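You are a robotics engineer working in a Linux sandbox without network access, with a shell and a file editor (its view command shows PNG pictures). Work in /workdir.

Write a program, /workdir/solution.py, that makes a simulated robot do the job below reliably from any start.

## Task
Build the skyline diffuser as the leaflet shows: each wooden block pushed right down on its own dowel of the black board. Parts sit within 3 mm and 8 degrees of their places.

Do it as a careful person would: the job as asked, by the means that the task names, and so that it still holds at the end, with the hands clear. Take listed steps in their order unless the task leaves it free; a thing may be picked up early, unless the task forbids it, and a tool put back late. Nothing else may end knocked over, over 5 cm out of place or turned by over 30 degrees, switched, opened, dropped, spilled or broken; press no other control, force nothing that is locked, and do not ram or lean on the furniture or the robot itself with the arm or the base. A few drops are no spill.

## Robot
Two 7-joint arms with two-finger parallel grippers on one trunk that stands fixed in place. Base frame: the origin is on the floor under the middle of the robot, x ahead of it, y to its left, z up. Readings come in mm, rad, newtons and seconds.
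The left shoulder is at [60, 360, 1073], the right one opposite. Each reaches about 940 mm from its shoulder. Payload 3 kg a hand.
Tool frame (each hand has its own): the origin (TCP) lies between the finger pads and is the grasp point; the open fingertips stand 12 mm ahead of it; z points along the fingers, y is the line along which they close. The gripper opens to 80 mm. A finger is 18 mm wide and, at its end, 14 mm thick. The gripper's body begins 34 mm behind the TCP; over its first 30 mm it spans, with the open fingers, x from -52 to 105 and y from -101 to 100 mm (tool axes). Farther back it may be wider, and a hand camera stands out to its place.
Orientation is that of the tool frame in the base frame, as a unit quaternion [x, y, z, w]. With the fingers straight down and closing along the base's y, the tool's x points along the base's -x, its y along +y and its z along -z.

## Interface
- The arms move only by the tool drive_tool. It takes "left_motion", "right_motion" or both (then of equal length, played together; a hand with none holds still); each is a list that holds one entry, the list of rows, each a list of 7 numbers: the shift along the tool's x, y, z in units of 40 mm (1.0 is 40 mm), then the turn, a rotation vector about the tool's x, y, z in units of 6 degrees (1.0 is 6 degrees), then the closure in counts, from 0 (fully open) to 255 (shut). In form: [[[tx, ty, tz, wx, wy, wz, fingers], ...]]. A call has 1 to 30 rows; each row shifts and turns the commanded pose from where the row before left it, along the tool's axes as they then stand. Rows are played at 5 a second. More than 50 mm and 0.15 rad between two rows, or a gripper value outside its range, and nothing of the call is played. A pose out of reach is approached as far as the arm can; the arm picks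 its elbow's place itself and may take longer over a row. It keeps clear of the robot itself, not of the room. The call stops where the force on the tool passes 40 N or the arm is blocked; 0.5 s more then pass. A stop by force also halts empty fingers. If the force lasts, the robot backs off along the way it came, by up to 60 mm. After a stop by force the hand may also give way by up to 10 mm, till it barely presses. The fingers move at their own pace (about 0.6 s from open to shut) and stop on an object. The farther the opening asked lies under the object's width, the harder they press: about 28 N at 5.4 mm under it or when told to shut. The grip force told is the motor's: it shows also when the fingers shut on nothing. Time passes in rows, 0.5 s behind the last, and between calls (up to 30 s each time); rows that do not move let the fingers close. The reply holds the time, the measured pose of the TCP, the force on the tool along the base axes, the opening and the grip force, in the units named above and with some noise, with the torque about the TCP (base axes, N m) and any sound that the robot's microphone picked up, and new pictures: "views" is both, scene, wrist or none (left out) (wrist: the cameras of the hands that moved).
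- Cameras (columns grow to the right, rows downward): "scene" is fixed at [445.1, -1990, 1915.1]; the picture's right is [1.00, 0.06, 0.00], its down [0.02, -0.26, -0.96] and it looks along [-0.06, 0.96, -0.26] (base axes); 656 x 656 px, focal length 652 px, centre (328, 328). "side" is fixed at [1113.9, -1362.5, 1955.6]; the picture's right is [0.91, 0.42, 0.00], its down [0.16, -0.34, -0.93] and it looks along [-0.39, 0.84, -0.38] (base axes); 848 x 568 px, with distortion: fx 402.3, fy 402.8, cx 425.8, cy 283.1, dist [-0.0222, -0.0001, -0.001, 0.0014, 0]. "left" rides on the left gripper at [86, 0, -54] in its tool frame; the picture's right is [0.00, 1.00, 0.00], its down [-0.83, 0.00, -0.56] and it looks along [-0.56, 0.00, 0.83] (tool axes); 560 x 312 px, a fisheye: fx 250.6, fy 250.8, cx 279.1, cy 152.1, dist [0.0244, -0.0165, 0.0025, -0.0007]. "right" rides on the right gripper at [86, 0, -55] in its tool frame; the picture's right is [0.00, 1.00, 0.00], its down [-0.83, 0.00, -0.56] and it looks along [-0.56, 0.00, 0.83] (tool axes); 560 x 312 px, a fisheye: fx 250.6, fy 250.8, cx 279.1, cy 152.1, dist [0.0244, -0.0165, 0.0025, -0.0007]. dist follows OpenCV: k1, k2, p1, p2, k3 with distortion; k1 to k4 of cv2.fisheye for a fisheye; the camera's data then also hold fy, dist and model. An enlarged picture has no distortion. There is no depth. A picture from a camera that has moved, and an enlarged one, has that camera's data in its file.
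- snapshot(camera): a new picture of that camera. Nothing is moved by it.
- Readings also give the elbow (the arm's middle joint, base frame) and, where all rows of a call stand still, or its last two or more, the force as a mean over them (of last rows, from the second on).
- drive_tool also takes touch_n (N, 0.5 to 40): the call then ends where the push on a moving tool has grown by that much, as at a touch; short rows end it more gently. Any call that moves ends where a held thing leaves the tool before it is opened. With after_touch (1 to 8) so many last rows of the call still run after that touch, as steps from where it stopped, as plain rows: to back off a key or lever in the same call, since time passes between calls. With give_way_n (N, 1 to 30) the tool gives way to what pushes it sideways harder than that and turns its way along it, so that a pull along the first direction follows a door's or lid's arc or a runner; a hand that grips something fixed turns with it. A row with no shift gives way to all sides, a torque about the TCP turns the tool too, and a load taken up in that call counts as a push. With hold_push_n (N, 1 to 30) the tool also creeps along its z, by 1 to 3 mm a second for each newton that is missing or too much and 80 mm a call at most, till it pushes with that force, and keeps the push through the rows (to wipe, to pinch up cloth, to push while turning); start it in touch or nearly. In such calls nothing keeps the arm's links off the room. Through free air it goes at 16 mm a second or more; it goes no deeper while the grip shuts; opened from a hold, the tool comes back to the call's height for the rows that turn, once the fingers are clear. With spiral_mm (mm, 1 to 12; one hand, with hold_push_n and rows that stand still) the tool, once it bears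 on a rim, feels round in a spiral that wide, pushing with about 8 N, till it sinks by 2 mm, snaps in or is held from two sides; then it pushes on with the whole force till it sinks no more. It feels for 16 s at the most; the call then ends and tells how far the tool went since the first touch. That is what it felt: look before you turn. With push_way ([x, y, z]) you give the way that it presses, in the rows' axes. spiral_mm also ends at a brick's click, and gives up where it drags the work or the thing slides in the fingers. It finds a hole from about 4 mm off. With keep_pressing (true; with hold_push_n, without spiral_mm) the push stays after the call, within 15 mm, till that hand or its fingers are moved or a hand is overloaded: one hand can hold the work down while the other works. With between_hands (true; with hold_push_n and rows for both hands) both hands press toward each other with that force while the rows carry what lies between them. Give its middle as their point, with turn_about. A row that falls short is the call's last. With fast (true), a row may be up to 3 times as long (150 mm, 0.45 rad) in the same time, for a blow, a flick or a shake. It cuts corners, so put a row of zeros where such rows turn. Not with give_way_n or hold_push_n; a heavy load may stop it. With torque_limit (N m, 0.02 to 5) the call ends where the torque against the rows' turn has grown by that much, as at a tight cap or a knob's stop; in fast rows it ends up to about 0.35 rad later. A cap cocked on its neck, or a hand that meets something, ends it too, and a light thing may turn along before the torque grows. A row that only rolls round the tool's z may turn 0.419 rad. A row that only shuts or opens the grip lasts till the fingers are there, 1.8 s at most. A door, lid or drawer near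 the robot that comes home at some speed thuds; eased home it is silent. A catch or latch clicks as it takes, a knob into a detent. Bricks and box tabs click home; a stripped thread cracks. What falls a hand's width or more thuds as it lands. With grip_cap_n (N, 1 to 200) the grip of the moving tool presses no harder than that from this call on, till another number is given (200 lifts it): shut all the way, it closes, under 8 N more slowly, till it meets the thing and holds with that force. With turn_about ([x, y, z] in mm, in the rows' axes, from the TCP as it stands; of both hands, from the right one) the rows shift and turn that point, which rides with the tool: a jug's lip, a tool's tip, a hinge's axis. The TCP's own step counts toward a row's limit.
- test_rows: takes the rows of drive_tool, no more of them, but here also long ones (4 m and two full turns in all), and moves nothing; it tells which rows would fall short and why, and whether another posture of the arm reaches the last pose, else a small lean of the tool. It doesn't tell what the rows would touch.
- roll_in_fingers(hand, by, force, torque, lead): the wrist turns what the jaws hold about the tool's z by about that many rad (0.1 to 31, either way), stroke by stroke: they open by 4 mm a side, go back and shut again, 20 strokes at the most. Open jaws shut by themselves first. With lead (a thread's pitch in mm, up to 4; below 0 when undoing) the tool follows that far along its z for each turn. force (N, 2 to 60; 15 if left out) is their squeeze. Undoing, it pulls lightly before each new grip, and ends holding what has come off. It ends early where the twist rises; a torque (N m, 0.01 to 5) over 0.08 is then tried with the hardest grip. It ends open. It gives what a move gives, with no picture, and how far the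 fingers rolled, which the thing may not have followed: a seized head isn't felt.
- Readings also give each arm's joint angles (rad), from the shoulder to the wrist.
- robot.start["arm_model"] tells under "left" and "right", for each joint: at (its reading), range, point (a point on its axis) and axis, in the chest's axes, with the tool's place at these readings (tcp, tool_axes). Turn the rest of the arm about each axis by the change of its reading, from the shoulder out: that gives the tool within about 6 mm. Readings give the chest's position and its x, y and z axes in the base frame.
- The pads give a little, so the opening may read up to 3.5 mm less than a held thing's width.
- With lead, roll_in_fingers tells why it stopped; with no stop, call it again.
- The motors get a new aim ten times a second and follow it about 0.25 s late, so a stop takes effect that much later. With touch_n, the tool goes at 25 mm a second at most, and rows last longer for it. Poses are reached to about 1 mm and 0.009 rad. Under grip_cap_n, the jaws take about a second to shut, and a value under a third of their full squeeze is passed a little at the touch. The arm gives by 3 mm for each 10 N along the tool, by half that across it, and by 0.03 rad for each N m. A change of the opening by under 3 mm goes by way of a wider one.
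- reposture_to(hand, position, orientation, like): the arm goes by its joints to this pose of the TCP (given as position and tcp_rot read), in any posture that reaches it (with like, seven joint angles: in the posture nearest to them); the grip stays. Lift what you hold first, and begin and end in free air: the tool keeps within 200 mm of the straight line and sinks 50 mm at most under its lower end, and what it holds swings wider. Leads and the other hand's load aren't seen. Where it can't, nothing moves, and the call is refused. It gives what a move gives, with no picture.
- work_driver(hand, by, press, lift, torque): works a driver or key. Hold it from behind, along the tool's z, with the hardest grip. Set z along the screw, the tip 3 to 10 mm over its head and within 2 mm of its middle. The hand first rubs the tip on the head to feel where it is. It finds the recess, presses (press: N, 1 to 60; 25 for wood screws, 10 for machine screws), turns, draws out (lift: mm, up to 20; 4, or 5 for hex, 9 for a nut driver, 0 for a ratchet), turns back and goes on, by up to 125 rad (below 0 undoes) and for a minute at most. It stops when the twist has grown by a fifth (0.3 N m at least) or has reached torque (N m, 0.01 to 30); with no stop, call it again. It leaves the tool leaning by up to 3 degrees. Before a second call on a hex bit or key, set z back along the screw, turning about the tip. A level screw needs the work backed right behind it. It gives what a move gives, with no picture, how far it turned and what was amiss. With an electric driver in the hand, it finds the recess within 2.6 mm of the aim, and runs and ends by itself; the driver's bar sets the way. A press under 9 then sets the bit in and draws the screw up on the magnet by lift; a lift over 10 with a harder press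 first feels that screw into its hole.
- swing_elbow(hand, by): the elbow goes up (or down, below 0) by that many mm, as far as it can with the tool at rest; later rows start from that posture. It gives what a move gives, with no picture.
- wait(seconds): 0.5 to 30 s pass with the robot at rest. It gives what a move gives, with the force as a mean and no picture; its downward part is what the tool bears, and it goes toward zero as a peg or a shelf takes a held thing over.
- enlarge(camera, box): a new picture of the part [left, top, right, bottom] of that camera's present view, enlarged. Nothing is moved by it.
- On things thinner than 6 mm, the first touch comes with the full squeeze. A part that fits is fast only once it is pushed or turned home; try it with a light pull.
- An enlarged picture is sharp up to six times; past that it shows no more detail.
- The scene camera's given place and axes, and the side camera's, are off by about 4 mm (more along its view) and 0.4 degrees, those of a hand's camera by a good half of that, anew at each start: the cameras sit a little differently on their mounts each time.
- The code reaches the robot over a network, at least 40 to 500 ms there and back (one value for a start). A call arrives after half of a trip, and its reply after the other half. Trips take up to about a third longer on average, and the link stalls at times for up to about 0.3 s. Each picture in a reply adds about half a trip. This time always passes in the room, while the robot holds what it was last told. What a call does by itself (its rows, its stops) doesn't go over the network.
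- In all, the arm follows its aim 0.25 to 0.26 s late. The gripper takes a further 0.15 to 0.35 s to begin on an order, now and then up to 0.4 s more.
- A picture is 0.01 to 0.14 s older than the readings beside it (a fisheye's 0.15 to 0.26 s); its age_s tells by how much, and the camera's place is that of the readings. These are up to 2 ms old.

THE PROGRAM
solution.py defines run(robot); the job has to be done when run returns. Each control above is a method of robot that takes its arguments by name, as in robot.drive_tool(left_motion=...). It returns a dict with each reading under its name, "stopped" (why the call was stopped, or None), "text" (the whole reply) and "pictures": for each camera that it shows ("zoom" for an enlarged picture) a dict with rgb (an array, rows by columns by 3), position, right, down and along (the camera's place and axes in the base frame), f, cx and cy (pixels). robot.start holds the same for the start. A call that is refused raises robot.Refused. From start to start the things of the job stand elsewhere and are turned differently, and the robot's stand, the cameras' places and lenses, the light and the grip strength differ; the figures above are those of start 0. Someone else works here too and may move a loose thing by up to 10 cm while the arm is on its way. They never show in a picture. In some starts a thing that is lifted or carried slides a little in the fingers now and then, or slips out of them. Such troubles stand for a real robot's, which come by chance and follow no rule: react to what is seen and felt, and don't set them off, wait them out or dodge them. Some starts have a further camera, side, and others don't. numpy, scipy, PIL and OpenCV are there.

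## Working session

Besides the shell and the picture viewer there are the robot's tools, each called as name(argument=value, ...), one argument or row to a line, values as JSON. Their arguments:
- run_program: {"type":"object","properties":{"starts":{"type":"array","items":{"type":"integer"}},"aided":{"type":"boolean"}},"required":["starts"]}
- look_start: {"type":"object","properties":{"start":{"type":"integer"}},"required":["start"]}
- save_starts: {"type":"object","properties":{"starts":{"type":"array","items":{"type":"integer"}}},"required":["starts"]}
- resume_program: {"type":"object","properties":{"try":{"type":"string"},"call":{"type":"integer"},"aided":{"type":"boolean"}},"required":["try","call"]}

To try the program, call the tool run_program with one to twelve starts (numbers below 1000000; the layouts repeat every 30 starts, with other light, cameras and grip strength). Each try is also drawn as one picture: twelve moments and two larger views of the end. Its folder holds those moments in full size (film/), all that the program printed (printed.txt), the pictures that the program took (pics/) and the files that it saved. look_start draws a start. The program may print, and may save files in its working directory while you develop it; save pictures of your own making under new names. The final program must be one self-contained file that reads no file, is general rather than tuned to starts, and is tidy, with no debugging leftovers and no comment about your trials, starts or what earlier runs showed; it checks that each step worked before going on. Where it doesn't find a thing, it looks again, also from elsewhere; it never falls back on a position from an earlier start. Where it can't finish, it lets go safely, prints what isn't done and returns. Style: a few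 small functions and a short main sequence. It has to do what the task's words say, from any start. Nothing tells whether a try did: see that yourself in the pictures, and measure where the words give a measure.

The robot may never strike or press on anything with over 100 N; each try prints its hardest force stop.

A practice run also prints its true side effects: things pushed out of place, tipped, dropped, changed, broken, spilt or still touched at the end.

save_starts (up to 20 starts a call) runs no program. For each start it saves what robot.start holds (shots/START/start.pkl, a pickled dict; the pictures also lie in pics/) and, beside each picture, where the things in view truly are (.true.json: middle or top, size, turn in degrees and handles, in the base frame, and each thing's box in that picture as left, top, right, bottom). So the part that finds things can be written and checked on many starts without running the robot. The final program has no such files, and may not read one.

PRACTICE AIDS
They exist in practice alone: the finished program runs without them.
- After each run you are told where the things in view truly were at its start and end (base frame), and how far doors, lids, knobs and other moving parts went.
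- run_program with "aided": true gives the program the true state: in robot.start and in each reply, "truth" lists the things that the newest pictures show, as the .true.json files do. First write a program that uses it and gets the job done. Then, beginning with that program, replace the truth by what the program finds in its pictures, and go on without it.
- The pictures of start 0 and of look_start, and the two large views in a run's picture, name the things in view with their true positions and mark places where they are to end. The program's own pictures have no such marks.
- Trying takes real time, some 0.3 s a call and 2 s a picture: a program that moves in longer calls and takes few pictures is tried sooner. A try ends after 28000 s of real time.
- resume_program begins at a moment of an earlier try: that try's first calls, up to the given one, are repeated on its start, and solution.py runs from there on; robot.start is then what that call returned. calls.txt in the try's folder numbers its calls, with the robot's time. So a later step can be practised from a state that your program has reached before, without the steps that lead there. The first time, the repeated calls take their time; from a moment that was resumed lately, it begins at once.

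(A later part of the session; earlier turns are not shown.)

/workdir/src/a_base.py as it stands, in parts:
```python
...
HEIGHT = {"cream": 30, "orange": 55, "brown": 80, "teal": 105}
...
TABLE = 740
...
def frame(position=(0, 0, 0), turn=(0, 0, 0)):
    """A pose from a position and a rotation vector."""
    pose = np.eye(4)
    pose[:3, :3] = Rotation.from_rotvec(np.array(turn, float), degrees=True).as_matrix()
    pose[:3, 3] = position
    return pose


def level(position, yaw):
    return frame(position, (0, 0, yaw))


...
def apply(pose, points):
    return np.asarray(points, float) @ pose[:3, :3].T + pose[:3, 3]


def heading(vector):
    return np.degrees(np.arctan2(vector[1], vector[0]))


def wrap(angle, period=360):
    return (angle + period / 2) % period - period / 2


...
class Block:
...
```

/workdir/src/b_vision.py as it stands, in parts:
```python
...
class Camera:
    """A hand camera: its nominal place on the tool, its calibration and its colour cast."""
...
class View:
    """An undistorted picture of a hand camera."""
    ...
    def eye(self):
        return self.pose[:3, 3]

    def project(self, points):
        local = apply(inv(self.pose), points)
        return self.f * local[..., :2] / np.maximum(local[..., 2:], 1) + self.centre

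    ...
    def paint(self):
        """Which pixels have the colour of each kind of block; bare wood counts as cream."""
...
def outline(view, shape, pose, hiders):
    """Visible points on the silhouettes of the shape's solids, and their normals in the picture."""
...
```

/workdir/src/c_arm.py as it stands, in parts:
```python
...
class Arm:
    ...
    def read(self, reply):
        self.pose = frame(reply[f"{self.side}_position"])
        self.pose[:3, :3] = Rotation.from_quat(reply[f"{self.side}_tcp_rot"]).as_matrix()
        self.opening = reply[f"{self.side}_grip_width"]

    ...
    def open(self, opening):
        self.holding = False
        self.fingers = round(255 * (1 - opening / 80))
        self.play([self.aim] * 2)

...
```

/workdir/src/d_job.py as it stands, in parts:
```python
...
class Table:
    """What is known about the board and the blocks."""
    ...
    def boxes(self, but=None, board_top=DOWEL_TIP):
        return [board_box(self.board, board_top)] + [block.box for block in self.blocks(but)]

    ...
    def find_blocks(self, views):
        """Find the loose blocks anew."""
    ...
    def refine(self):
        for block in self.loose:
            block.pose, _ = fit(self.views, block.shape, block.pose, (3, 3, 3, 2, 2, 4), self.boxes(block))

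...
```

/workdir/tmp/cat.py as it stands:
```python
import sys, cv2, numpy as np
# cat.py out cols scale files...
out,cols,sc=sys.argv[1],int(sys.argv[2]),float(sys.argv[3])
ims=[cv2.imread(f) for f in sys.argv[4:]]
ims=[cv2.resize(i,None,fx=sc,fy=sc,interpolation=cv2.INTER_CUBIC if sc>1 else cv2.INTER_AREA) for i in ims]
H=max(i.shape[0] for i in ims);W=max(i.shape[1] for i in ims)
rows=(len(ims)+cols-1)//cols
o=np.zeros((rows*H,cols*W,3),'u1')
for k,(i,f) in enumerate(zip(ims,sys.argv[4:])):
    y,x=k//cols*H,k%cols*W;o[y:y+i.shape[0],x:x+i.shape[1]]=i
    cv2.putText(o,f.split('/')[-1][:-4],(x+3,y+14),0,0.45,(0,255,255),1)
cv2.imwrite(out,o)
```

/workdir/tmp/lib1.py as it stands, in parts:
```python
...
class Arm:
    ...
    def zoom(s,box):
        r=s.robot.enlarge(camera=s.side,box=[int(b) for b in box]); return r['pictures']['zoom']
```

```bash
cd /workdir; for s in 8 2; do echo == $s; grep -E "MISHAP|TRIP|cpu" runs/010_start$s/log.txt | cut -c1-170; done; tail -22 runs/010_start15/log.txt | head -8 | cut -c1-400
```

```text
== 8
TRIP right cream [ 774.4 -167.3  760.1] y-0.5 t1.0 -> (2, 1) cost 32 pick [ 774.2 -167.4  773.1] y179.5 t1.0 put [646.2 -11.  793. ] y175.7 t0.0
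TRIP left brown [849.3 209.  783.2] y0.5 t0.4 -> None cost 42 pick [845.5 209.2 821.2] y-179.5 t9.7 put [606. 260. 818.] y180.0 t10.0
TRIP right orange [ 774.2 -239.6  772.4] y90.2 t1.2 -> None cost 5 pick [ 773.8 -239.7  791.9] y-179.8 t11.2 put [ 610. -230.  787.] y180.0 t10.0
TRIP right orange [ 773.1 -383.5  772.9] y0.1 t0.7 -> None cost 4 pick [ 772.9 -383.3  792.4] y-179.8 t10.6 put [ 610. -405.  787.] y180.0 t10.0
TRIP left orange [771.4 278.2 773.5] y0.9 t0.6 -> None cost 5 pick [771.2 278.1 793. ] y-179.2 t10.5 put [820. 540. 787.] y180.0 t10.0
TRIP left cream [775.  347.6 757.1] y0.5 t0.2 -> (0, 3) cost 16 pick [775.  347.6 770.1] y-179.5 t10.2 put [735.3  65.3 793. ] y175.7 t10.0
MISHAP the block was not gripped
TRIP left cream [775.1 207.8 759.8] y-0.0 t0.1 -> (0, 3) cost 17 pick [775.1 207.8 772.8] y90.0 t0.1 put [734.2  65.8 793. ] y176.4 t0.0
TRIP right cream [ 773.7 -311.5  761.5] y-0.3 t0.9 -> (3, 2) cost 17 pick [ 773.5 -311.5  774.5] y179.8 t10.9 put [684.8 -54.4 793. ] y176.5 t10.0
TRIP left cream [777.2 268.3 760.2] y-1.4 t0.2 -> (1, 0) cost 24 pick [777.3 268.3 773.2] y178.6 t19.8 put [607.9  33.1 793. ] y175.6 t20.0
MISHAP a cream block would not go on its dowel
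TRIP left cream [779.  268.9 760.5] y-1.5 t0.2 -> (1, 0) cost 24 pick [779.  268.9 773.5] y178.5 t20.2 put [606.4  32.6 793. ] y176.5 t20.0
TRIP right orange [ 608.2 -229.7  768.2] y0.0 t0.7 -> (1, 1) cost 9 pick [ 608.5 -229.8  790.7] y-180.0 t0.7 put [648.   29.8 815. ] y176.4 t0.0
TRIP right orange [ 610.3 -405.3  768.6] y-0.1 t0.8 -> (2, 3) cost 3 pick [ 610.5 -405.3  788.1] y179.9 t0.8 put [728.8 -17.3 812. ] y175.7 t0.0
TRIP left orange [817.9 540.2 767.2] y-0.4 t0.8 -> (0, 2) cost 6 pick [817.8 540.  786.7] y179.5 t10.2 put [693.8  68.3 812. ] y175.7 t10.0
TRIP left brown [605.9 259.2 780.6] y0.4 t0.3 -> (2, 0) cost 3 pick [605.9 259.3 812.6] y-179.6 t0.3 put [603.5  -8.5 837. ] y176.4 t0.0
TRIP left brown [844.4 351.7 784.2] y1.8 t0.6 -> (0, 1) cost 23 pick [844.6 351.4 819.2] y-88.2 t0.6 put [649.9  72.  840. ] y176.5 t0.0
TRIP right brown [ 848.8 -167.3  783.9] y-0.6 t0.4 -> (3, 3) cost 40 pick [ 848.8 -167.6  821.9] y179.2 t20.1 put [725.5 -57.4 843. ] y176.5 t20.0
MISHAP a brown block was not found
TRIP left brown [662.3 409.1 785.7] y-5.8 t1.6 -> (1, 2) cost 7 pick [663.3 409.4 820.7] y174.2 t1.6 put [657.7  28.9 840. ] y176.7 t0.0
MISHAP a brown block would not go on its dowel
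TRIP left brown [663.3 408.5 780.1] y-5.8 t1.6 -> (1, 2) cost 7 pick [664.3 408.2 815.1] y174.2 t1.6 put [689.6  26.9 840. ] y176.5 t0.0
TRIP left teal [844.3 281.7 796.8] y90.3 t0.7 -> (0, 0) cost 5 pick [844.1 281.3 841.3] y-179.8 t10.3 put [608.7  74.2 862. ] y176.4 t10.0
TRIP right teal [ 849.  -239.3  796. ] y0.8 t0.3 -> (1, 3) cost 11 pick [ 849.3 -239.2  843.5] y-179.2 t9.7 put [729.9  24.8 865. ] y176.4 t10.0
TRIP right teal [ 847.5 -311.6  797.9] y-0.1 t0.3 -> (2, 2) cost 11 pick [ 847.3 -311.6  842.4] y179.9 t10.3 put [687.  -14.3 862. ] y-94.3 t10.0
TRIP right teal [ 847.9 -383.5  797.9] y-0.3 t0.2 -> (3, 1) cost 6 pick [ 847.7 -383.4  842.4] y179.7 t10.2 put [642.8 -53.6 862. ] y175.6 t10.0
cpu 209
== 2
TRIP right cream [ 774.1 -116.7  759.3] y-0.5 t0.4 -> (3, 2) cost 35 pick [ 774.  -116.7  772.3] y179.5 t0.4 put [600.8  46.7 793. ] y174.2 t0.0
TRIP left cream [772.  241.3 759.8] y86.1 t0.6 -> (2, 1) cost 41 pick [768.  241.7 772.8] y176.1 t0.6 put [642.4  84.5 793. ] y174.1 t0.0
TRIP right orange [ 774.1 -190.9  770.6] y0.2 t0.4 -> None cost 5 pick [ 774.1 -191.   790.1] y-179.9 t10.2 put [ 610. -195.  787.] y180.0 t10.0
TRIP right cream [ 775.  -258.   755.9] y-0.2 t0.6 -> (0, 3) cost 33 pick [ 774.8 -258.1  768.9] y179.8 t0.6 put [720.3  -5.5 793. ] y174.6 t0.0
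TRIP left brown [780.5 457.6 785.3] y-2.7 t0.1 -> None cost 2 pick [780.5 457.5 817.3] y177.3 t0.1 put [715. 540. 812.] y180.0 t0.0
TRIP left cream [778.4 384.8 760.8] y87.3 t0.6 -> (1, 0) cost 29 pick [778.3 384.7 773.8] y177.3 t0.6 put [691.7 121.  793. ] y174.1 t0.0
TRIP right orange [ 609.5 -194.5  765.3] y-0.4 t0.2 -> (2, 3) cost 4 pick [ 609.5 -194.6  784.8] y179.6 t0.2 put [638.2   2.7 812. ] y174.8 t0.0
TRIP left orange [774.7 312.9 773. ] y87.7 t0.8 -> (1, 1) cost 11 pick [774.6 312.6 795.5] y177.5 t10.2 put [687.6  80.3 815. ] y174.3 t10.0
TRIP right orange [ 773.2 -333.4  772.9] y0.3 t1.1 -> (0, 2) cost 7 pick [ 772.9 -333.6  792.4] y-179.8 t11.0 put [724.3  36.3 812. ] y-95.2 t10.0
TRIP left brown [714.4 539.5 780.5] y-0.1 t0.1 -> (2, 0) cost 3 pick [714.4 539.5 812.5] y179.9 t0.1 put [650.9 125.1 837. ] y174.2 t0.0
TRIP left brown [852.  381.2 785.3] y87.7 t0.3 -> (0, 1) cost 24 pick [851.8 381.3 820.3] y-92.3 t0.3 put [728.2  77.7 840. ] y174.8 t0.0
MISHAP a brown block would not go on its dowel
TRIP left brown [850.8 380.8 785.1] y87.1 t0.3 -> (0, 1) cost 24 pick [850.6 380.8 820.1] y-92.9 t0.3 put [728.3  76.5 840. ] y174.5 t0.0
TRIP left brown [846.3 237.5 783.7] y86.5 t0.2 -> (3, 3) cost 31 pick [846.5 241.6 815.7] y86.5 t0.2 put [592.6   6.6 837. ] y174.8 t0.0
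TRIP right brown [ 848.7 -117.1  783.6] y89.9 t0.2 -> (1, 2) cost 47 pick [ 844.7 -117.2  821.6] y179.9 t20.1 put [679.2  40.7 843. ] y175.3 t20.0
TRIP left teal [849.4 308.2 797.7] y87.0 t0.2 -> (0, 0) cost 9 pick [849.2 308.2 842.2] y177.0 t10.1 put [732.5 117.4 862. ] y84.2 t10.0
TRIP right teal [ 847.2 -262.1  798. ] y89.3 t0.4 -> (2, 2) cost 10 pick [ 847.  -262.2  842.5] y179.3 t10.3 put [642.1  43.8 862. ] y174.9 t10.0
TRIP right teal [ 848.7 -188.3  797.1] y0.2 t0.2 -> (3, 1) cost 9 pick [ 848.6 -188.2  841.6] y-179.8 t10.1 put [604.6  88.9 862. ] y-95.7 t10.0
TRIP right teal [ 847.6 -333.7  798. ] y-0.2 t0.2 -> (1, 3) cost 8 pick [ 847.4 -333.7  842.5] y179.8 t10.2 put [679.6  -3.8 862. ] y-95.7 t10.0
cpu 78
   c42 87.2 r [662.7, 122.2, 925.8] F[-0.8, -0.7, -0.5] w79.9 g0.1   ['right hand out of reach, approached as far as the arm can: row 9 (row 9: the arm is stretched; short by 3.0 mm and 0.017 rad)']
   c43 87.9 r [662.2, 121.3, 926.6] F[0.1, 0.3, 0.3] w79.9 g0.1   ['right hand out of reach, approached as far as the arm can: row 1 (row 1: the arm is stretched; short by 6.0 mm and 0.052 rad)']
MISHAP the right arm did not arrive: out of reach
  TRUE board [665.0, 120.0] 5.0 seated 0 worst 0.0 cream [773, 287, 760] y-90 t0; cream [773, -67, 760] y-90 t0; cream [773, 431, 760] y-90 t0; cream [773, -211, 760] y-90 t0; orange [773, -139, 772] y-90 t0; orange [773, 359, 772] y-90 t0; orange [773, -283, 772] y-90 t0; brown [773, 503, 785] y-90 t0; brown [847, 287, 785] y-90 t0; brown [847, -67, 785] y-90 t0; brown [846, 453, 785] y-158 t0; t
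Traceback (most recent call last):
  File "solution.py", line 1074, in run
    try: _run(_Robot(robot))
         ~~~~^^^^^^^^^^^^^^^
```

```bash
cd /workdir; grep -A26 -m1 "TRIP left cream \[777.2" runs/010_start8/log.txt | cut -c1-150; echo; grep -A28 -m1 "TRIP left brown \[852" runs/010_start2/log.txt | cut -c1-190
```

```text
TRIP left cream [777.2 268.3 760.2] y-1.4 t0.2 -> (1, 0) cost 24 pick [777.3 268.3 773.2] y178.6 t19.8 put [607.9  33.1 793. ] y175.6 t20.0
   c181 456.1 l [498.7, 379.1, 1040.7] F[0.0, 0.0, 0.2] w49.8 g0.0   
   c182 460.0 l [776.0, 267.1, 895.7] F[0.3, 0.1, -0.2] w49.8 g0.0   
   c183 look #34 l
  close [778.7 267.6 760.3] y-1.4 t0.2
   c184 462.2 l [778.3, 266.3, 817.3] F[-0.4, 0.2, -0.2] w49.8 g0.0   
   c185 464.9 l [778.5, 268.6, 773.6] F[-0.7, 0.5, 0.5] w49.8 g0.0 {'touch_n': 6}  
   c186 467.0 l [778.4, 268.6, 773.6] F[0.1, 0.0, 0.2] w39.5 g22.3   
   c187 469.1 l [778.6, 268.4, 899.0] F[0.2, -0.8, 0.5] w39.5 g22.0   
   c188 472.2 l [642.5, 9.5, 898.1] F[-0.6, 0.1, 0.0] w39.5 g22.0   
   c189 look #35 l
  held [ 3.6 -0.1 12.7] change [-0.6 -0.1  0. ] [ 0.1  0.2 -0.1] share 0.97 world [643.6   9.3 885.3] y-4.3 t0.0
  board [667.2   7.8 740. ] y86.4 t0.0 share 1.00 moved [-1.2  0.1]
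   c190 474.4 l [603.9, 33.6, 836.7] F[-0.5, -0.2, 0.3] w39.5 g22.0   
   c191 475.5 l [604.8, 33.1, 827.3] F[-0.1, -0.8, 0.2] w39.5 g21.5   
   c192 478.4 l [606.6, 33.3, 793.5] F[1.3, -0.1, 0.5] w39.5 g22.0 {'touch_n': 8} STOP stopped in row 11 (left hand): touch; the commanded pose now l 
   c193 480.1 l [606.8, 33.2, 793.0] F[-3.7, 3.3, 15.0] w39.5 g22.5 {'hold_push_n': 15}  
   c194 look #36 l
  held [ 6.9 -0.2 18.7] change [ 3.3 -0.1  6.1] [0.1 1.9 0.1] share 0.87 world [606.9  32.9 773.1] y-3.7 t1.6
   c195 482.8 l [642.0, 9.9, 890.4] F[-0.7, -0.4, -0.4] w39.5 g22.1   
   c196 483.9 l [641.9, 9.7, 899.2] F[0.0, 0.3, -0.3] w39.5 g21.9   
   c197 look #37 l
  held [ 6.2 -0.  20.6] change [-0.7  0.1  1.9] [-0.  -5.8 -0.4] share 0.89 world [643.3   9.5 877.8] y-3.8 t3.4
  board [667.3   7.6 740. ] y86.4 t0.0 share 0.99 moved [ 0.2 -0.1]
   c198 486.1 l [605.2, 33.4, 846.6] F[0.3, 0.1, 0.3] w39.5 g21.7   
   c199 487.2 l [605.8, 32.5, 835.8] F[0.0, 0.0, -0.8] w39.5 g22.1   
   c200 489.8 l [605.9, 32.3, 809.1] F[-0.1, 0.5, -0.1] w39.5 g22.0 {'touch_n': 8} STOP stopped in row 10 (left hand): touch; the commanded pose now l

TRIP left brown [852.  381.2 785.3] y87.7 t0.3 -> (0, 1) cost 24 pick [851.8 381.3 820.3] y-92.3 t0.3 put [728.2  77.7 840. ] y174.8 t0.0
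   c224 466.2 l [651.2, 124.8, 894.3] F[-0.2, 1.0, -0.2] w49.7 g0.0   
   c225 470.1 l [852.7, 380.7, 894.0] F[0.4, 1.1, 0.4] w49.7 g0.1   
   c226 look #40 l
  close [851.8 381.4 785.3] y87.2 t0.3
   c227 472.2 l [853.3, 380.4, 864.4] F[-0.1, 0.5, 0.2] w49.7 g0.0   
   c228 475.3 l [851.6, 380.7, 818.5] F[-0.3, 0.0, 0.0] w49.7 g0.0 {'touch_n': 6}  
   c229 477.2 l [851.6, 380.6, 818.7] F[1.0, 0.2, -0.2] w39.3 g27.7   
   c230 479.4 l [850.0, 380.2, 945.0] F[-0.2, 0.4, -1.3] w39.3 g27.8   
   c231 483.2 l [638.9, 65.7, 943.7] F[-0.5, 0.0, -1.0] w39.3 g28.6   
   c232 look #41 l
  held [ 0.1  0.5 33.9] change [0.8 0.5 0.5] [-0.1  0.4  0.1] share 1.00 world [639.2  66.4 910.2] y-5.1 t0.7
  board [664.2  62.7 740. ] y-5.2 t0.0 share 0.86 moved [-0.1 -0. ]
   c233 485.7 l [728.5, 77.3, 908.2] F[-0.5, 0.2, -0.2] w39.3 g28.0   
   c234 487.0 l [728.4, 76.6, 896.9] F[0.2, 0.7, -0.8] w39.3 g28.1   
   c235 491.2 l [728.7, 76.7, 838.8] F[-0.3, -1.5, 4.6] w39.3 g27.6 {'touch_n': 8}  
   c236 493.0 l [729.0, 76.6, 838.7] F[-1.2, 0.8, 14.3] w39.3 g28.1 {'hold_push_n': 15}  
   c237 look #42 l
  held [-1.7  0.4 34.7] change [-1.8 -0.1  0.8] [ 0.  -4.2 -0.1] share 0.63 world [731.2  76.6 804.6] y-5.5 t4.1
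   c238 496.9 l [637.1, 66.2, 936.9] F[0.7, 0.1, 0.0] w39.3 g28.0   
   c239 498.1 l [638.5, 65.8, 944.0] F[-0.4, 0.2, -0.8] w39.3 g27.8   
   c240 look #43 l
  held [ 0.2  0.5 33.8] change [ 2.   0.1 -0.8] [-0.1  4.5 -0.1] share 1.00 world [638.7  66.4 910.5] y-4.9 t1.0
  board [664.2  62.4 740. ] y-5.2 t0.0 share 0.88 moved [ 0.  -0.3]
   c241 500.6 l [728.5, 78.1, 908.6] F[-0.8, 0.0, -1.7] w39.3 g27.3   
   c242 501.8 l [728.4, 77.9, 897.3] F[0.0, -0.4, -1.9] w39.3 g28.0   
   c243 506.1 l [728.0, 76.8, 838.9] F[0.9, -2.0, 6.5] w39.3 g27.8 {'touch_n': 8}  
   c244 507.9 l [728.8, 76.8, 838.6] F[0.0, -2.3, 13.8] w39.3 g28.3 {'hold_push_n': 15}  
   c245 look #44 l
```

```bash
cd /workdir; grep -n -i "force" runs/010_start2/log.txt | grep -v "touch;" | cut -c1-260 | head -3; grep -B5 -A3 "passed\|40 N" runs/010_start2/log.txt | cut -c1-200 | head -14; python3 tmp/cat.py tmp/m.png 3 0.8 runs/010_start0/v077_held.jpg runs/010_start0/v078_held.jpg runs/010_start8/v035_held.jpg runs/010_start8/v036_held.jpg runs/010_start8/v037_held.jpg runs/010_start2/v042_held.jpg
```

```text
25:   c23 59.7 l [678.2, 69.8, 778.3] F[0.5, -0.3, 0.1] w16.5 g28.4  STOP stopped in row 1 (left hand): the force on the tool passed its limit at 40 N (the readings 
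   c18 47.9 r [501.6, -377.9, 1040.7] F[-0.3, -0.2, 0.0] w80.0 g0.1   
   c19 49.8 l [500.4, 379.0, 1037.7] F[-0.3, -0.3, 0.0] w33.8 g0.0   
   c20 54.3 l [679.9, 69.4, 797.5] F[-0.3, -0.5, -0.4] w33.8 g0.1   
   c21 57.1 l [680.3, 69.5, 777.5] F[-0.7, -0.7, -0.1] w33.7 g0.0 {'touch_n': 4} STOP stopped in row 10 (left hand): touch; the commanded pose now l 
   c22 58.3 l [680.0, 69.6, 778.5] F[0.1, -0.5, -0.1] w33.6 g0.1   
   c23 59.7 l [678.2, 69.8, 778.3] F[0.5, -0.3, 0.1] w16.5 g28.4  STOP stopped in row 1 (left hand): the force on the tool passed its limit at 40 N (the readings 
   c24 62.7 l [573.2, 71.5, 780.0] F[9.9, -0.1, 0.4] w16.5 g28.2   
   c25 64.7 l [573.3, 71.5, 780.0] F[-0.1, -0.5, -0.3] w33.2 g0.0   
   c26 66.5 l [569.3, 67.8, 899.8] F[0.3, 0.2, -0.2] w33.2 g0.1   
```

View /workdir/tmp/m.png

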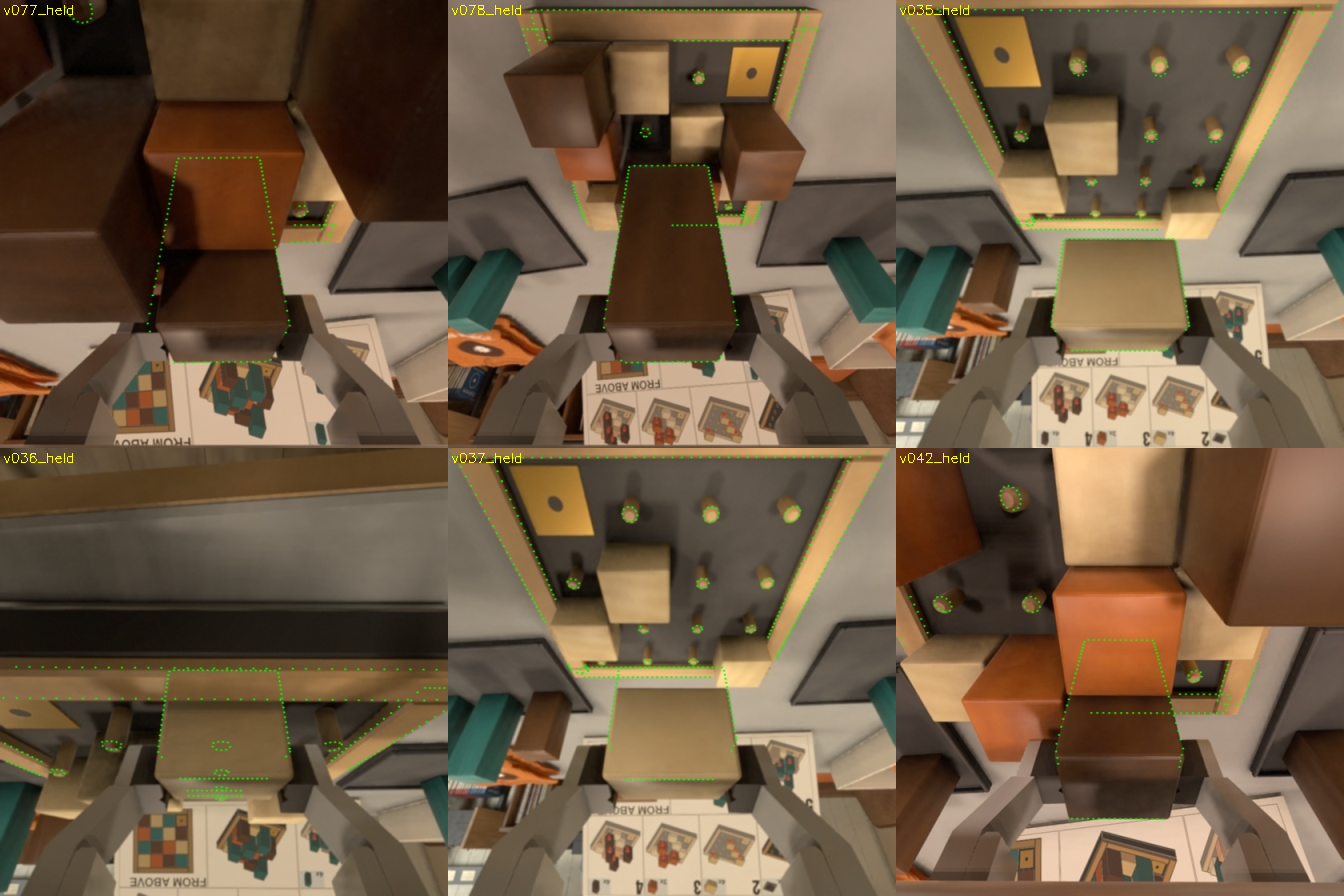

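```bash
cd /workdir; cat tmp/dev.py; cat tmp/t1.py; ls runs/010_start0/pics | sed -n 1,24p | tr '\n' ' '; ls runs/010_start0/pics | grep true | head -3
```

```text
import sys, json, glob, re, time, numpy as np, cv2
src=''.join(open(f).read() for f in sorted(glob.glob('/workdir/src/[a-c]_*.py')))
exec(compile(src,'src','exec'))
np.set_printoptions(precision=2,suppress=True,linewidth=150)
def load(f):
    c=json.load(open(f[:-4]+'.json')); c['rgb']=cv2.imread(f)[:,:,::-1].copy(); return c
def cams(run):
    out={}
    for s in SIDES:
        p=load(f'{run}/pics/000_{s}.png'); 
        place=frame((86,0,-54.5)); place[:3,:3]=np.array([[0,1,0],[-.8265,0,-.563],[-.563,0,.8265]]).T
        out[s]=Camera(place)
    return out
def draw(view,things,scale=1,labels=False):
    im=np.clip(view.rgb*1.25,0,255).astype('u1')
    if labels:
        im=im//3
        for k,c in zip(HEIGHT,((255,255,150),(255,100,0),(150,40,160),(0,200,200))): im[view.paint[k]]=c
    im=cv2.resize(im,None,fx=scale,fy=scale,interpolation=cv2.INTER_CUBIC)
    for shape,pose,hid in things:
        pts,_=outline(view,shape,pose,hid)
        for p in view.project(apply(pose,pts)): cv2.circle(im,tuple(int(v) for v in ((p+.5)*scale-.5)*16),8,(0,255,0),-1,cv2.LINE_AA,4)
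    return im[:,:,::-1]
def grid(ims,cols,f='/workdir/tmp/a.png'):
    ims=list(ims)+[ims[0]*0]*(-len(ims)%cols); cv2.imwrite(f,np.vstack([np.hstack(ims[i:i+cols]) for i in range(0,len(ims),cols)]))
def pstr(T): return f'{np.round(T[:3,3],1)} yaw {heading(T[:3,0]):.1f} tilt {np.degrees(np.arccos(np.clip(T[2,2],-1,1))):.1f}'
exec(open('/workdir/tmp/dev.py').read())
run='runs/008_start0'; C=cams(run)
fs=sorted(glob.glob(run+'/pics/*zoom.png'))
views=[View(load(f),C['left'],32.6) for f in fs[5:8]]+[View(load(f),C['right'],80) for f in fs[13:16]]
t=time.time(); B=spot_board([views[0],views[3]]); print(pstr(B),time.time()-t)
print([plate_shine([views[0],views[3]],B@q) for q in QUARTER_TURNS])
B,sh=fit_board([views[0],views[3]],B,set(),[],(5,4,3,2,1.5,1)); print(pstr(B),sh,time.time()-t)
for s,ff,w in (('left',fs[:5],32.6),('right',fs[8:13],80)):
    vs=[View(load(f),C[s],w) for f in ff]
    B2,sh=fit_board(vs,B,set(),[],(5,4,3,2,1.5,1,1,1),(3,3,4,.4,.4,.4)); print(pstr(B2),sh,C[s].correction[:3,3],turn_between(np.eye(4),C[s].correction),time.time()-t)
known=[board_box(B2)]; blocks=[]
for kind in reversed(HEIGHT):
    while (b:=next_block(views,kind,known)) is not None:
        print(kind,pstr(b.pose),round(b.bottom,1),np.array(agreement(views,b,known)),round(time.time()-t,1)); known.append(b.box); blocks.append(b)
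th=[(b.shape,b.pose,[o.box for o in blocks if o is not b]) for b in blocks]
grid([draw(v,th,1,l)[130:430] for l in (0,1) for v in views],3)
000_left.json 000_left.png 000_right.json 000_right.png 000_scene.json 000_scene.png 000_side.json 000_side.png 001_scene.json 001_scene.png 006_zoom.json 006_zoom.png 009_zoom.json 009_zoom.png 011_zoom.json 011_zoom.png 016_zoom.json 016_zoom.png 019_zoom.json 019_zoom.png 022_zoom.json 022_zoom.png 039_zoom.json 039_zoom.png 
```

```bash
cd /workdir; cat > tmp/dev.py <<'E'
import sys, json, glob, re, time, pickle, numpy as np, cv2
src=''.join(open(f).read() for f in sorted(glob.glob('/workdir/src/[a-f]_*.py')))
exec(compile(src,'src','exec'))
np.set_printoptions(precision=1,suppress=True,linewidth=150)
def load(f):
    c=json.load(open(f[:-4]+'.json')); c['rgb']=cv2.imread(f)[:,:,::-1].copy(); return c
class Run:
    def __init__(s,run):
        s.dir=run if '/' in run else '/workdir/runs/'+run
        s.meta=pickle.load(open(s.dir+'/views.pkl','rb')); s.files=sorted(glob.glob(s.dir+'/pics/*zoom.png'),key=lambda f:int(f.split('/')[-1].split('_')[0]))
        s.log=open(s.dir+'/log.txt').read().split('\n'); s.cams={}
        s.side={int(m[1]):m[2] for l in s.log if (m:=re.search(r'look #(\d+) (\w)',l))}
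    def view(s,n):
        m=s.meta[n]; k=s.side[n]
        if k not in s.cams: c=s.cams[k]=Camera(m['place']); c.correction=m['corr']; c.grey=m['grey']
        v=View(load(s.files[n]),s.cams[k],float(m['hand'][0])); v.held=m.get('held'); return v
    def truths(s):
        out=[]
        for i,l in enumerate(s.log):
            if (m:=re.search(r'TRUE board \[([-\d.]+), ([-\d.]+)\] ([-\d.]+)',l)):
                B=level((float(m[1]),float(m[2]),TABLE),float(m[3]))
                bl=[Block(k,level((int(x),int(y),int(z)+(.5 if k in('orange','teal') else 0)),int(w))@frame(turn=(0,int(t),0))) for k,x,y,z,w,t in re.findall(r'(\w+) \[(-?\d+), (-?\d+), (-?\d+)\] y(-?\d+) t(\d+)',l)]
                out.append((i,B,bl))
        return out
def errors(found,true):
    out=[]
    for t in true:
        c=[b for b in found if b.kind==t.kind]
        b=min(c,key=lambda b:norm((b.pose-t.pose)[:3,3])) if c else None
        d=(b.pose-t.pose)[:3,3] if b else np.full(3,99.)
        out.append((t.kind[0],t.pose[:2,3].astype(int),d,wrap(heading(b.pose[:3,0])-heading(t.pose[:3,0]),90) if b else 0))
    return out
def report(found,true,lim=1.8):
    e=errors(found,true); return f'n={len(found)}/{len(true)} '+'; '.join(f'{k}{p} {d} {w:.0f}' for k,p,d,w in e if norm(d)>lim or abs(w)>3)
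def draw(view,things,scale=1,labels=False):
    im=np.clip(view.rgb*1.25,0,255).astype('u1')
    if labels:
        im=im//3
        for k,c in zip(HEIGHT,((255,255,150),(255,100,0),(150,40,160),(0,200,200))): im[view.paint[k]]=c
    im=cv2.resize(im,None,fx=scale,fy=scale,interpolation=cv2.INTER_CUBIC)
    for shape,pose,hid in things:
        pts,_=outline(view,shape,pose,hid)
        for p in view.project(apply(pose,pts)): cv2.circle(im,tuple(int(v) for v in ((p+.5)*scale-.5)*16),8,(0,255,0),-1,cv2.LINE_AA,4)
    return im[:,:,::-1]
def grid(ims,cols,f='/workdir/tmp/a.png'):
    ims=list(ims)+[ims[0]*0]*(-len(ims)%cols); cv2.imwrite(f,np.vstack([np.hstack(ims[i:i+cols]) for i in range(0,len(ims),cols)]))
def pstr(T): return f'{np.round(T[:3,3],1)} yaw {heading(T[:3,0]):.1f} tilt {np.degrees(np.arccos(np.clip(T[2,2],-1,1))):.1f}'
E
cat > tmp/t2.py <<'E'
exec(open('/workdir/tmp/dev.py').read())
for name in ('010_start0','010_start8','010_start2'):
    R=Run(name); _,B,true=R.truths()[0]; vs=[R.view(i) for i in range(6)]
    corr={k:c.correction for k,c in R.cams.items()}
    for c in R.cams.values(): c.correction=np.eye(4)
    T=Table(); T.board=B; t=time.time(); T.find_blocks(vs); print(name,'uncal',round(time.time()-t),report(T.loose,true,3))
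    for k,c in R.cams.items(): c.correction=corr[k]
    T.refine(); print('  refined',report(T.loose,true))
    T.find_blocks(vs); print('  fresh',report(T.loose,true))
    if name=='010_start0': grid([draw(v,[(b.shape,b.pose,T.boxes(b)) for b in T.loose])[100:420] for v in vs],3)
E
python3 tmp/t2.py
```

```text
010_start0 uncal 15 n=15/15 c[773 137] [ 1.5 -3.5  0.3] 32; c[ 762 -231] [ 1.7 -2.   4.2] 17; c[773 281] [ 1.9 -1.9  3.5] 1; o[773 209] [ 2.6 -0.9  2.2] 0; b[773 353] [ 1.9 -0.   2.9] -1; b[847 281] [2.  0.1 3.2] 1; t[ 859 -360] [-1.2 -1.7  2.6] 0; t[ 847 -289] [-1.2 -1.6  2.6] -0; t[847 209] [1.7 0.2 3.9] 1
  refined n=15/15 c[773 137] [ 0.  -3.6 -0.9] 17; c[ 762 -231] [ 1.6 -1.8  3.7] 21; c[773 281] [ 0.4 -2.2  2.3] 0
  fresh n=15/15 
010_start8 uncal 15 n=15/15 c[773 207] [ 2.  -1.1  3.6] -0; c[771 351] [ 4.4 -3.6 -2.2] -0; c[ 773 -311] [ 4.5  0.7 -3.2] 45; o[772 279] [0.9 1.3 5. ] 0; b[665 408] [ 0.5 -0.2  4.9] 1; b[847 208] [ 5.1  3.7 -2.1] -0; b[845 352] [ 5.3  7.5 -2.3] 1
  refined n=15/15 c[773 207] [ 3.  -1.7  3.5] -1; c[771 351] [ 4.  -3.4 -2.9] -0; c[ 773 -311] [ 5.2 -0.5 -3.7] -15; o[772 279] [1.1 1.2 1.5] 0; b[665 408] [-1.6 -0.7  1.2] 1; b[847 208] [ 2.3  1.  -1.8] -1; b[ 847 -167] [ 1.8  0.  -1.2] 1; b[845 352] [ 5.3  4.8 -3.8] 1
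  fresh n=15/15 c[773 207] [ 1.7  0.8 -0.4] -1; o[772 279] [2.1 1.  0.6] -0; b[665 408] [-3.  -0.5  0.7] 1; b[847 208] [ 2.1  0.7 -1.5] -1; b[ 847 -167] [ 1.9 -0.  -1.4] 0; b[845 352] [-0.9  1.6 -0.2] 1; t[ 847 -239] [ 2.  -0.1 -1.2] 1; t[846 280] [ 1.8  0.3 -1.1] -4
010_start2 uncal 14 n=15/15 c[ 773 -117] [-1.8  3.5 -4. ] -0; c[778 384] [2.2 1.8 1.6] -1; c[ 773 -261] [-1.3  3.8 -5. ] -0; o[ 773 -189] [-1.6  3.7 -4.7] 0; o[ 773 -333] [-2.2  1.8 -1.8] 1; b[845 237] [-0.   0.7 -1.7] -11; b[ 847 -117] [-1.9  3.3 -4.8] -0; t[ 847 -261] [-1.6  3.4 -5.6] -0; t[ 847 -189] [-1.7  3.4 -5.2] 0; t[ 847 -333] [-1.3  3.6 -6.4] -0
  refined n=15/15 c[ 773 -261] [ 2.   3.  -4.1] -0; o[ 773 -189] [ 1.3  1.1 -2. ] 0; o[774 312] [0.5 1.7 0.6] 1; b[782 456] [-1.5  1.6  0.3] 0; b[845 237] [ 0.3  1.  -1.3] -7; b[ 847 -117] [ 1.6  0.1 -1.5] 0; b[852 380] [-0.4  2.1  0.4] -1; t[ 847 -261] [ 1.6  0.8 -2.2] 0; t[ 847 -189] [ 1.4  0.3 -1.3] 0; t[848 308] [0.3 2.  0.3] 0; t[ 847 -333] [ 1.   0.2 -4.8] -1
  fresh n=15/15 c[778 384] [-1.1  1.5  0.9] -0; b[782 456] [-1.8  1.5  0.5] 0; b[ 847 -117] [ 1.7 -0.  -1.4] 0; b[852 380] [-1.2  1.9  0.5] 2; t[848 308] [-0.3  2.2  0.4] 1
```

```bash
cd /workdir; python3 - <<'E'
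import json,glob,numpy as np
for n in range(30):
    d=json.load(open(glob.glob(f'shots/{n}/pics/*scene*.true.json')[0])); th=list(d.values()) if not isinstance(d,list) else d
    b=[t for t in th if 'board' in t['name']][0]
    off=[(t['name'][:2],int(t['centre'][0]),int(t['centre'][1]-b['centre'][1])) for t in th if 'block' in t['name'] and (t['foot_top_z'][0]<744 or abs(t['centre'][1]-b['centre'][1])<155)]
    print(n,[int(x) for x in b['centre'][:2]],int(b['yaw']+90),off,end=' | ')
E
echo; for s in 0 8 2; do grep -B1 SURVEY runs/010_start$s/log.txt | grep "^  board" | cut -c1-70; echo "inserts: $(grep -c "touch_n': 8" runs/010_start$s/log.txt) pushes: $(grep -c hold_push runs/010_start$s/log.txt)"; done; python3 -c "
import cv2; im=cv2.imread('runs/010_start8/film.png'); print(im.shape); h=im.shape[0]; cv2.imwrite('tmp/a.png',im[int(h*.55):])"
```

```text
  board [788.9 -28.6 740. ] y-2.6 t0.0 share 0.74 moved [ 2.9 -0.6]
  board [665.5 -30.3 740. ] y-2.8 t0.0 share 0.78 moved [-0.5 -0.3]
  board [665.6 -30.2 740. ] y-2.9 t0.0 share 0.79 moved [-0.4 -0.2]
  board [666.  -30.4 740. ] y-2.8 t0.0 share 0.80 moved [-0.  -0.4]
  board [666.3 -30.5 740. ] y-2.7 t0.0 share 0.83 moved [ 0.3 -0.5]
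inserts: 16 pushes: 14
  board [839.2   5.1 740. ] y85.2 t0.0 share 0.64 moved [1.2 1.1]
  board [668.1   7.6 740. ] y86.4 t0.0 share 0.86 moved [-1.9 -0.4]
  board [667.3   8.1 740. ] y86.5 t0.0 share 0.76 moved [-0.7  0.1]
  board [635.8   9.3 740. ] y86.7 t0.0 share 0.49 moved [ 1.8 -2.7]
  board [667.7   7.4 740. ] y86.5 t0.0 share 0.75 moved [-2.3 -2.6]
inserts: 30 pushes: 21
  board [770.6  59.9 740. ] y-6.5 t0.0 share 0.73 moved [ 2.6 -0.1]
  board [664.4  61.8 740. ] y-5.5 t0.0 share 0.81 moved [0.4 1.8]
inserts: 23 pushes: 21
(1000, 1280, 3)Traceback (most recent call last):
  File "<stdin>", line 4, in <module>
TypeError: 'float' object is not subscriptable
```

View /workdir/tmp/a.png

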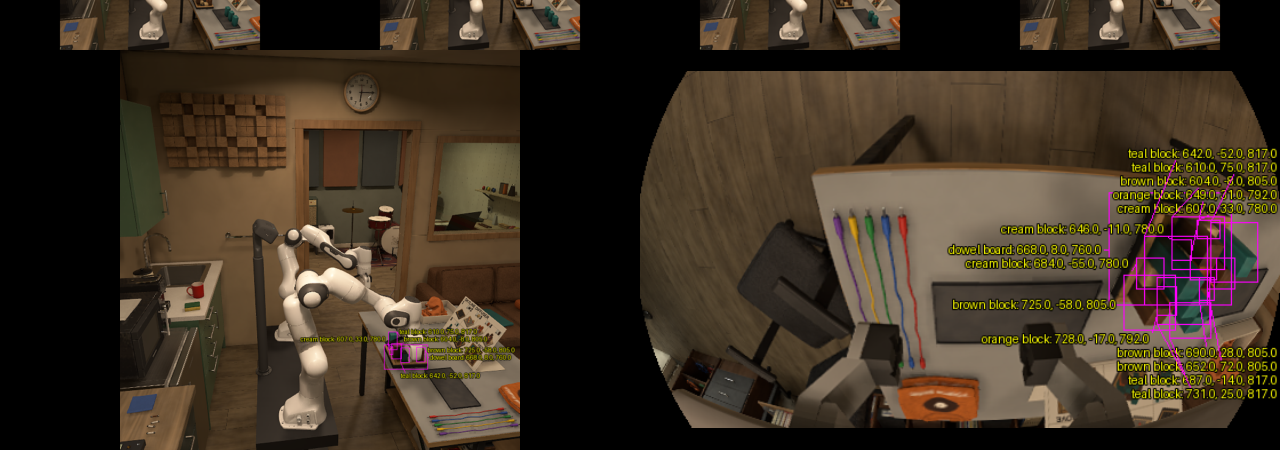

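```bash
cd /workdir; cat >> tmp/dev.py <<'E'
def layout(n):
    d=json.load(open(glob.glob(f'/workdir/shots/{n}/pics/*scene*.true.json')[0])); th=d['things']
    b=[t for t in th if 'board' in t['name']][0]
    return level((*b['centre'][:2],TABLE),b['yaw']+90),[Block(k,level((*t['centre'][:2],t['foot_top_z'][0]+HEIGHT[k]/2),t['yaw'])) for t in th if (k:=t['name'].split()[0]) in HEIGHT]
E
python3 - <<'E'
exec(open('/workdir/tmp/dev.py').read())
for n in range(30):
    B,bl=layout(n)
    off=[(b.kind[:2],int(b.pose[0,3]),int(b.pose[1,3]-B[1,3])) for b in bl if b.bottom<744 or abs(b.pose[1,3]-B[1,3])<155]
    print(n,len(bl),B[:2,3].astype(int),int(heading(B[:3,0])),off,end=' | ')
E
```

```text
0 15 [787 -28] -3 [] | 1 15 [762   8] -2 [] | 2 15 [769  58] -6 [] | 3 15 [814   9] 7 [] | 4 15 [819  -5] 2 [('br', 669, 365)] | 5 15 [805  29] 0 [('br', 637, 384)] | 6 15 [805  79] 0 [] | 7 15 [763  18] 0 [('br', 642, 295)] | 8 15 [839   4] 85 [('br', 665, 404)] | 9 15 [791  -2] -3 [] | 10 15 [821  21] 3 [('br', 646, 326)] | 11 15 [844   8] 3 [] | 12 15 [806  73] 4 [] | 13 15 [791  53] -3 [('br', 654, 357)] | 14 15 [784  15] 6 [] | 15 15 [781 119] 5 [] | 16 15 [802  19] 0 [('br', 677, 321)] | 17 15 [818   3] 7 [] | 18 15 [833   5] -9 [] | 19 15 [813 105] 99 [] | 20 15 [816  15] -4 [] | 21 15 [789  53] -84 [('cr', 676, 288), ('br', 647, 405)] | 22 15 [794   1] 0 [] | 23 15 [772 -50] -2 [] | 24 15 [808   0] -4 [] | 25 15 [810 114] 3 [('br', 642, 398)] | 26 15 [823  12] 6 [('br', 648, 273)] | 27 15 [774  12] -10 [('br', 670, 373)] | 28 15 [808  17] 7 [] | 29 15 [830  29] 0 [('br', 674, 275)] | 
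```

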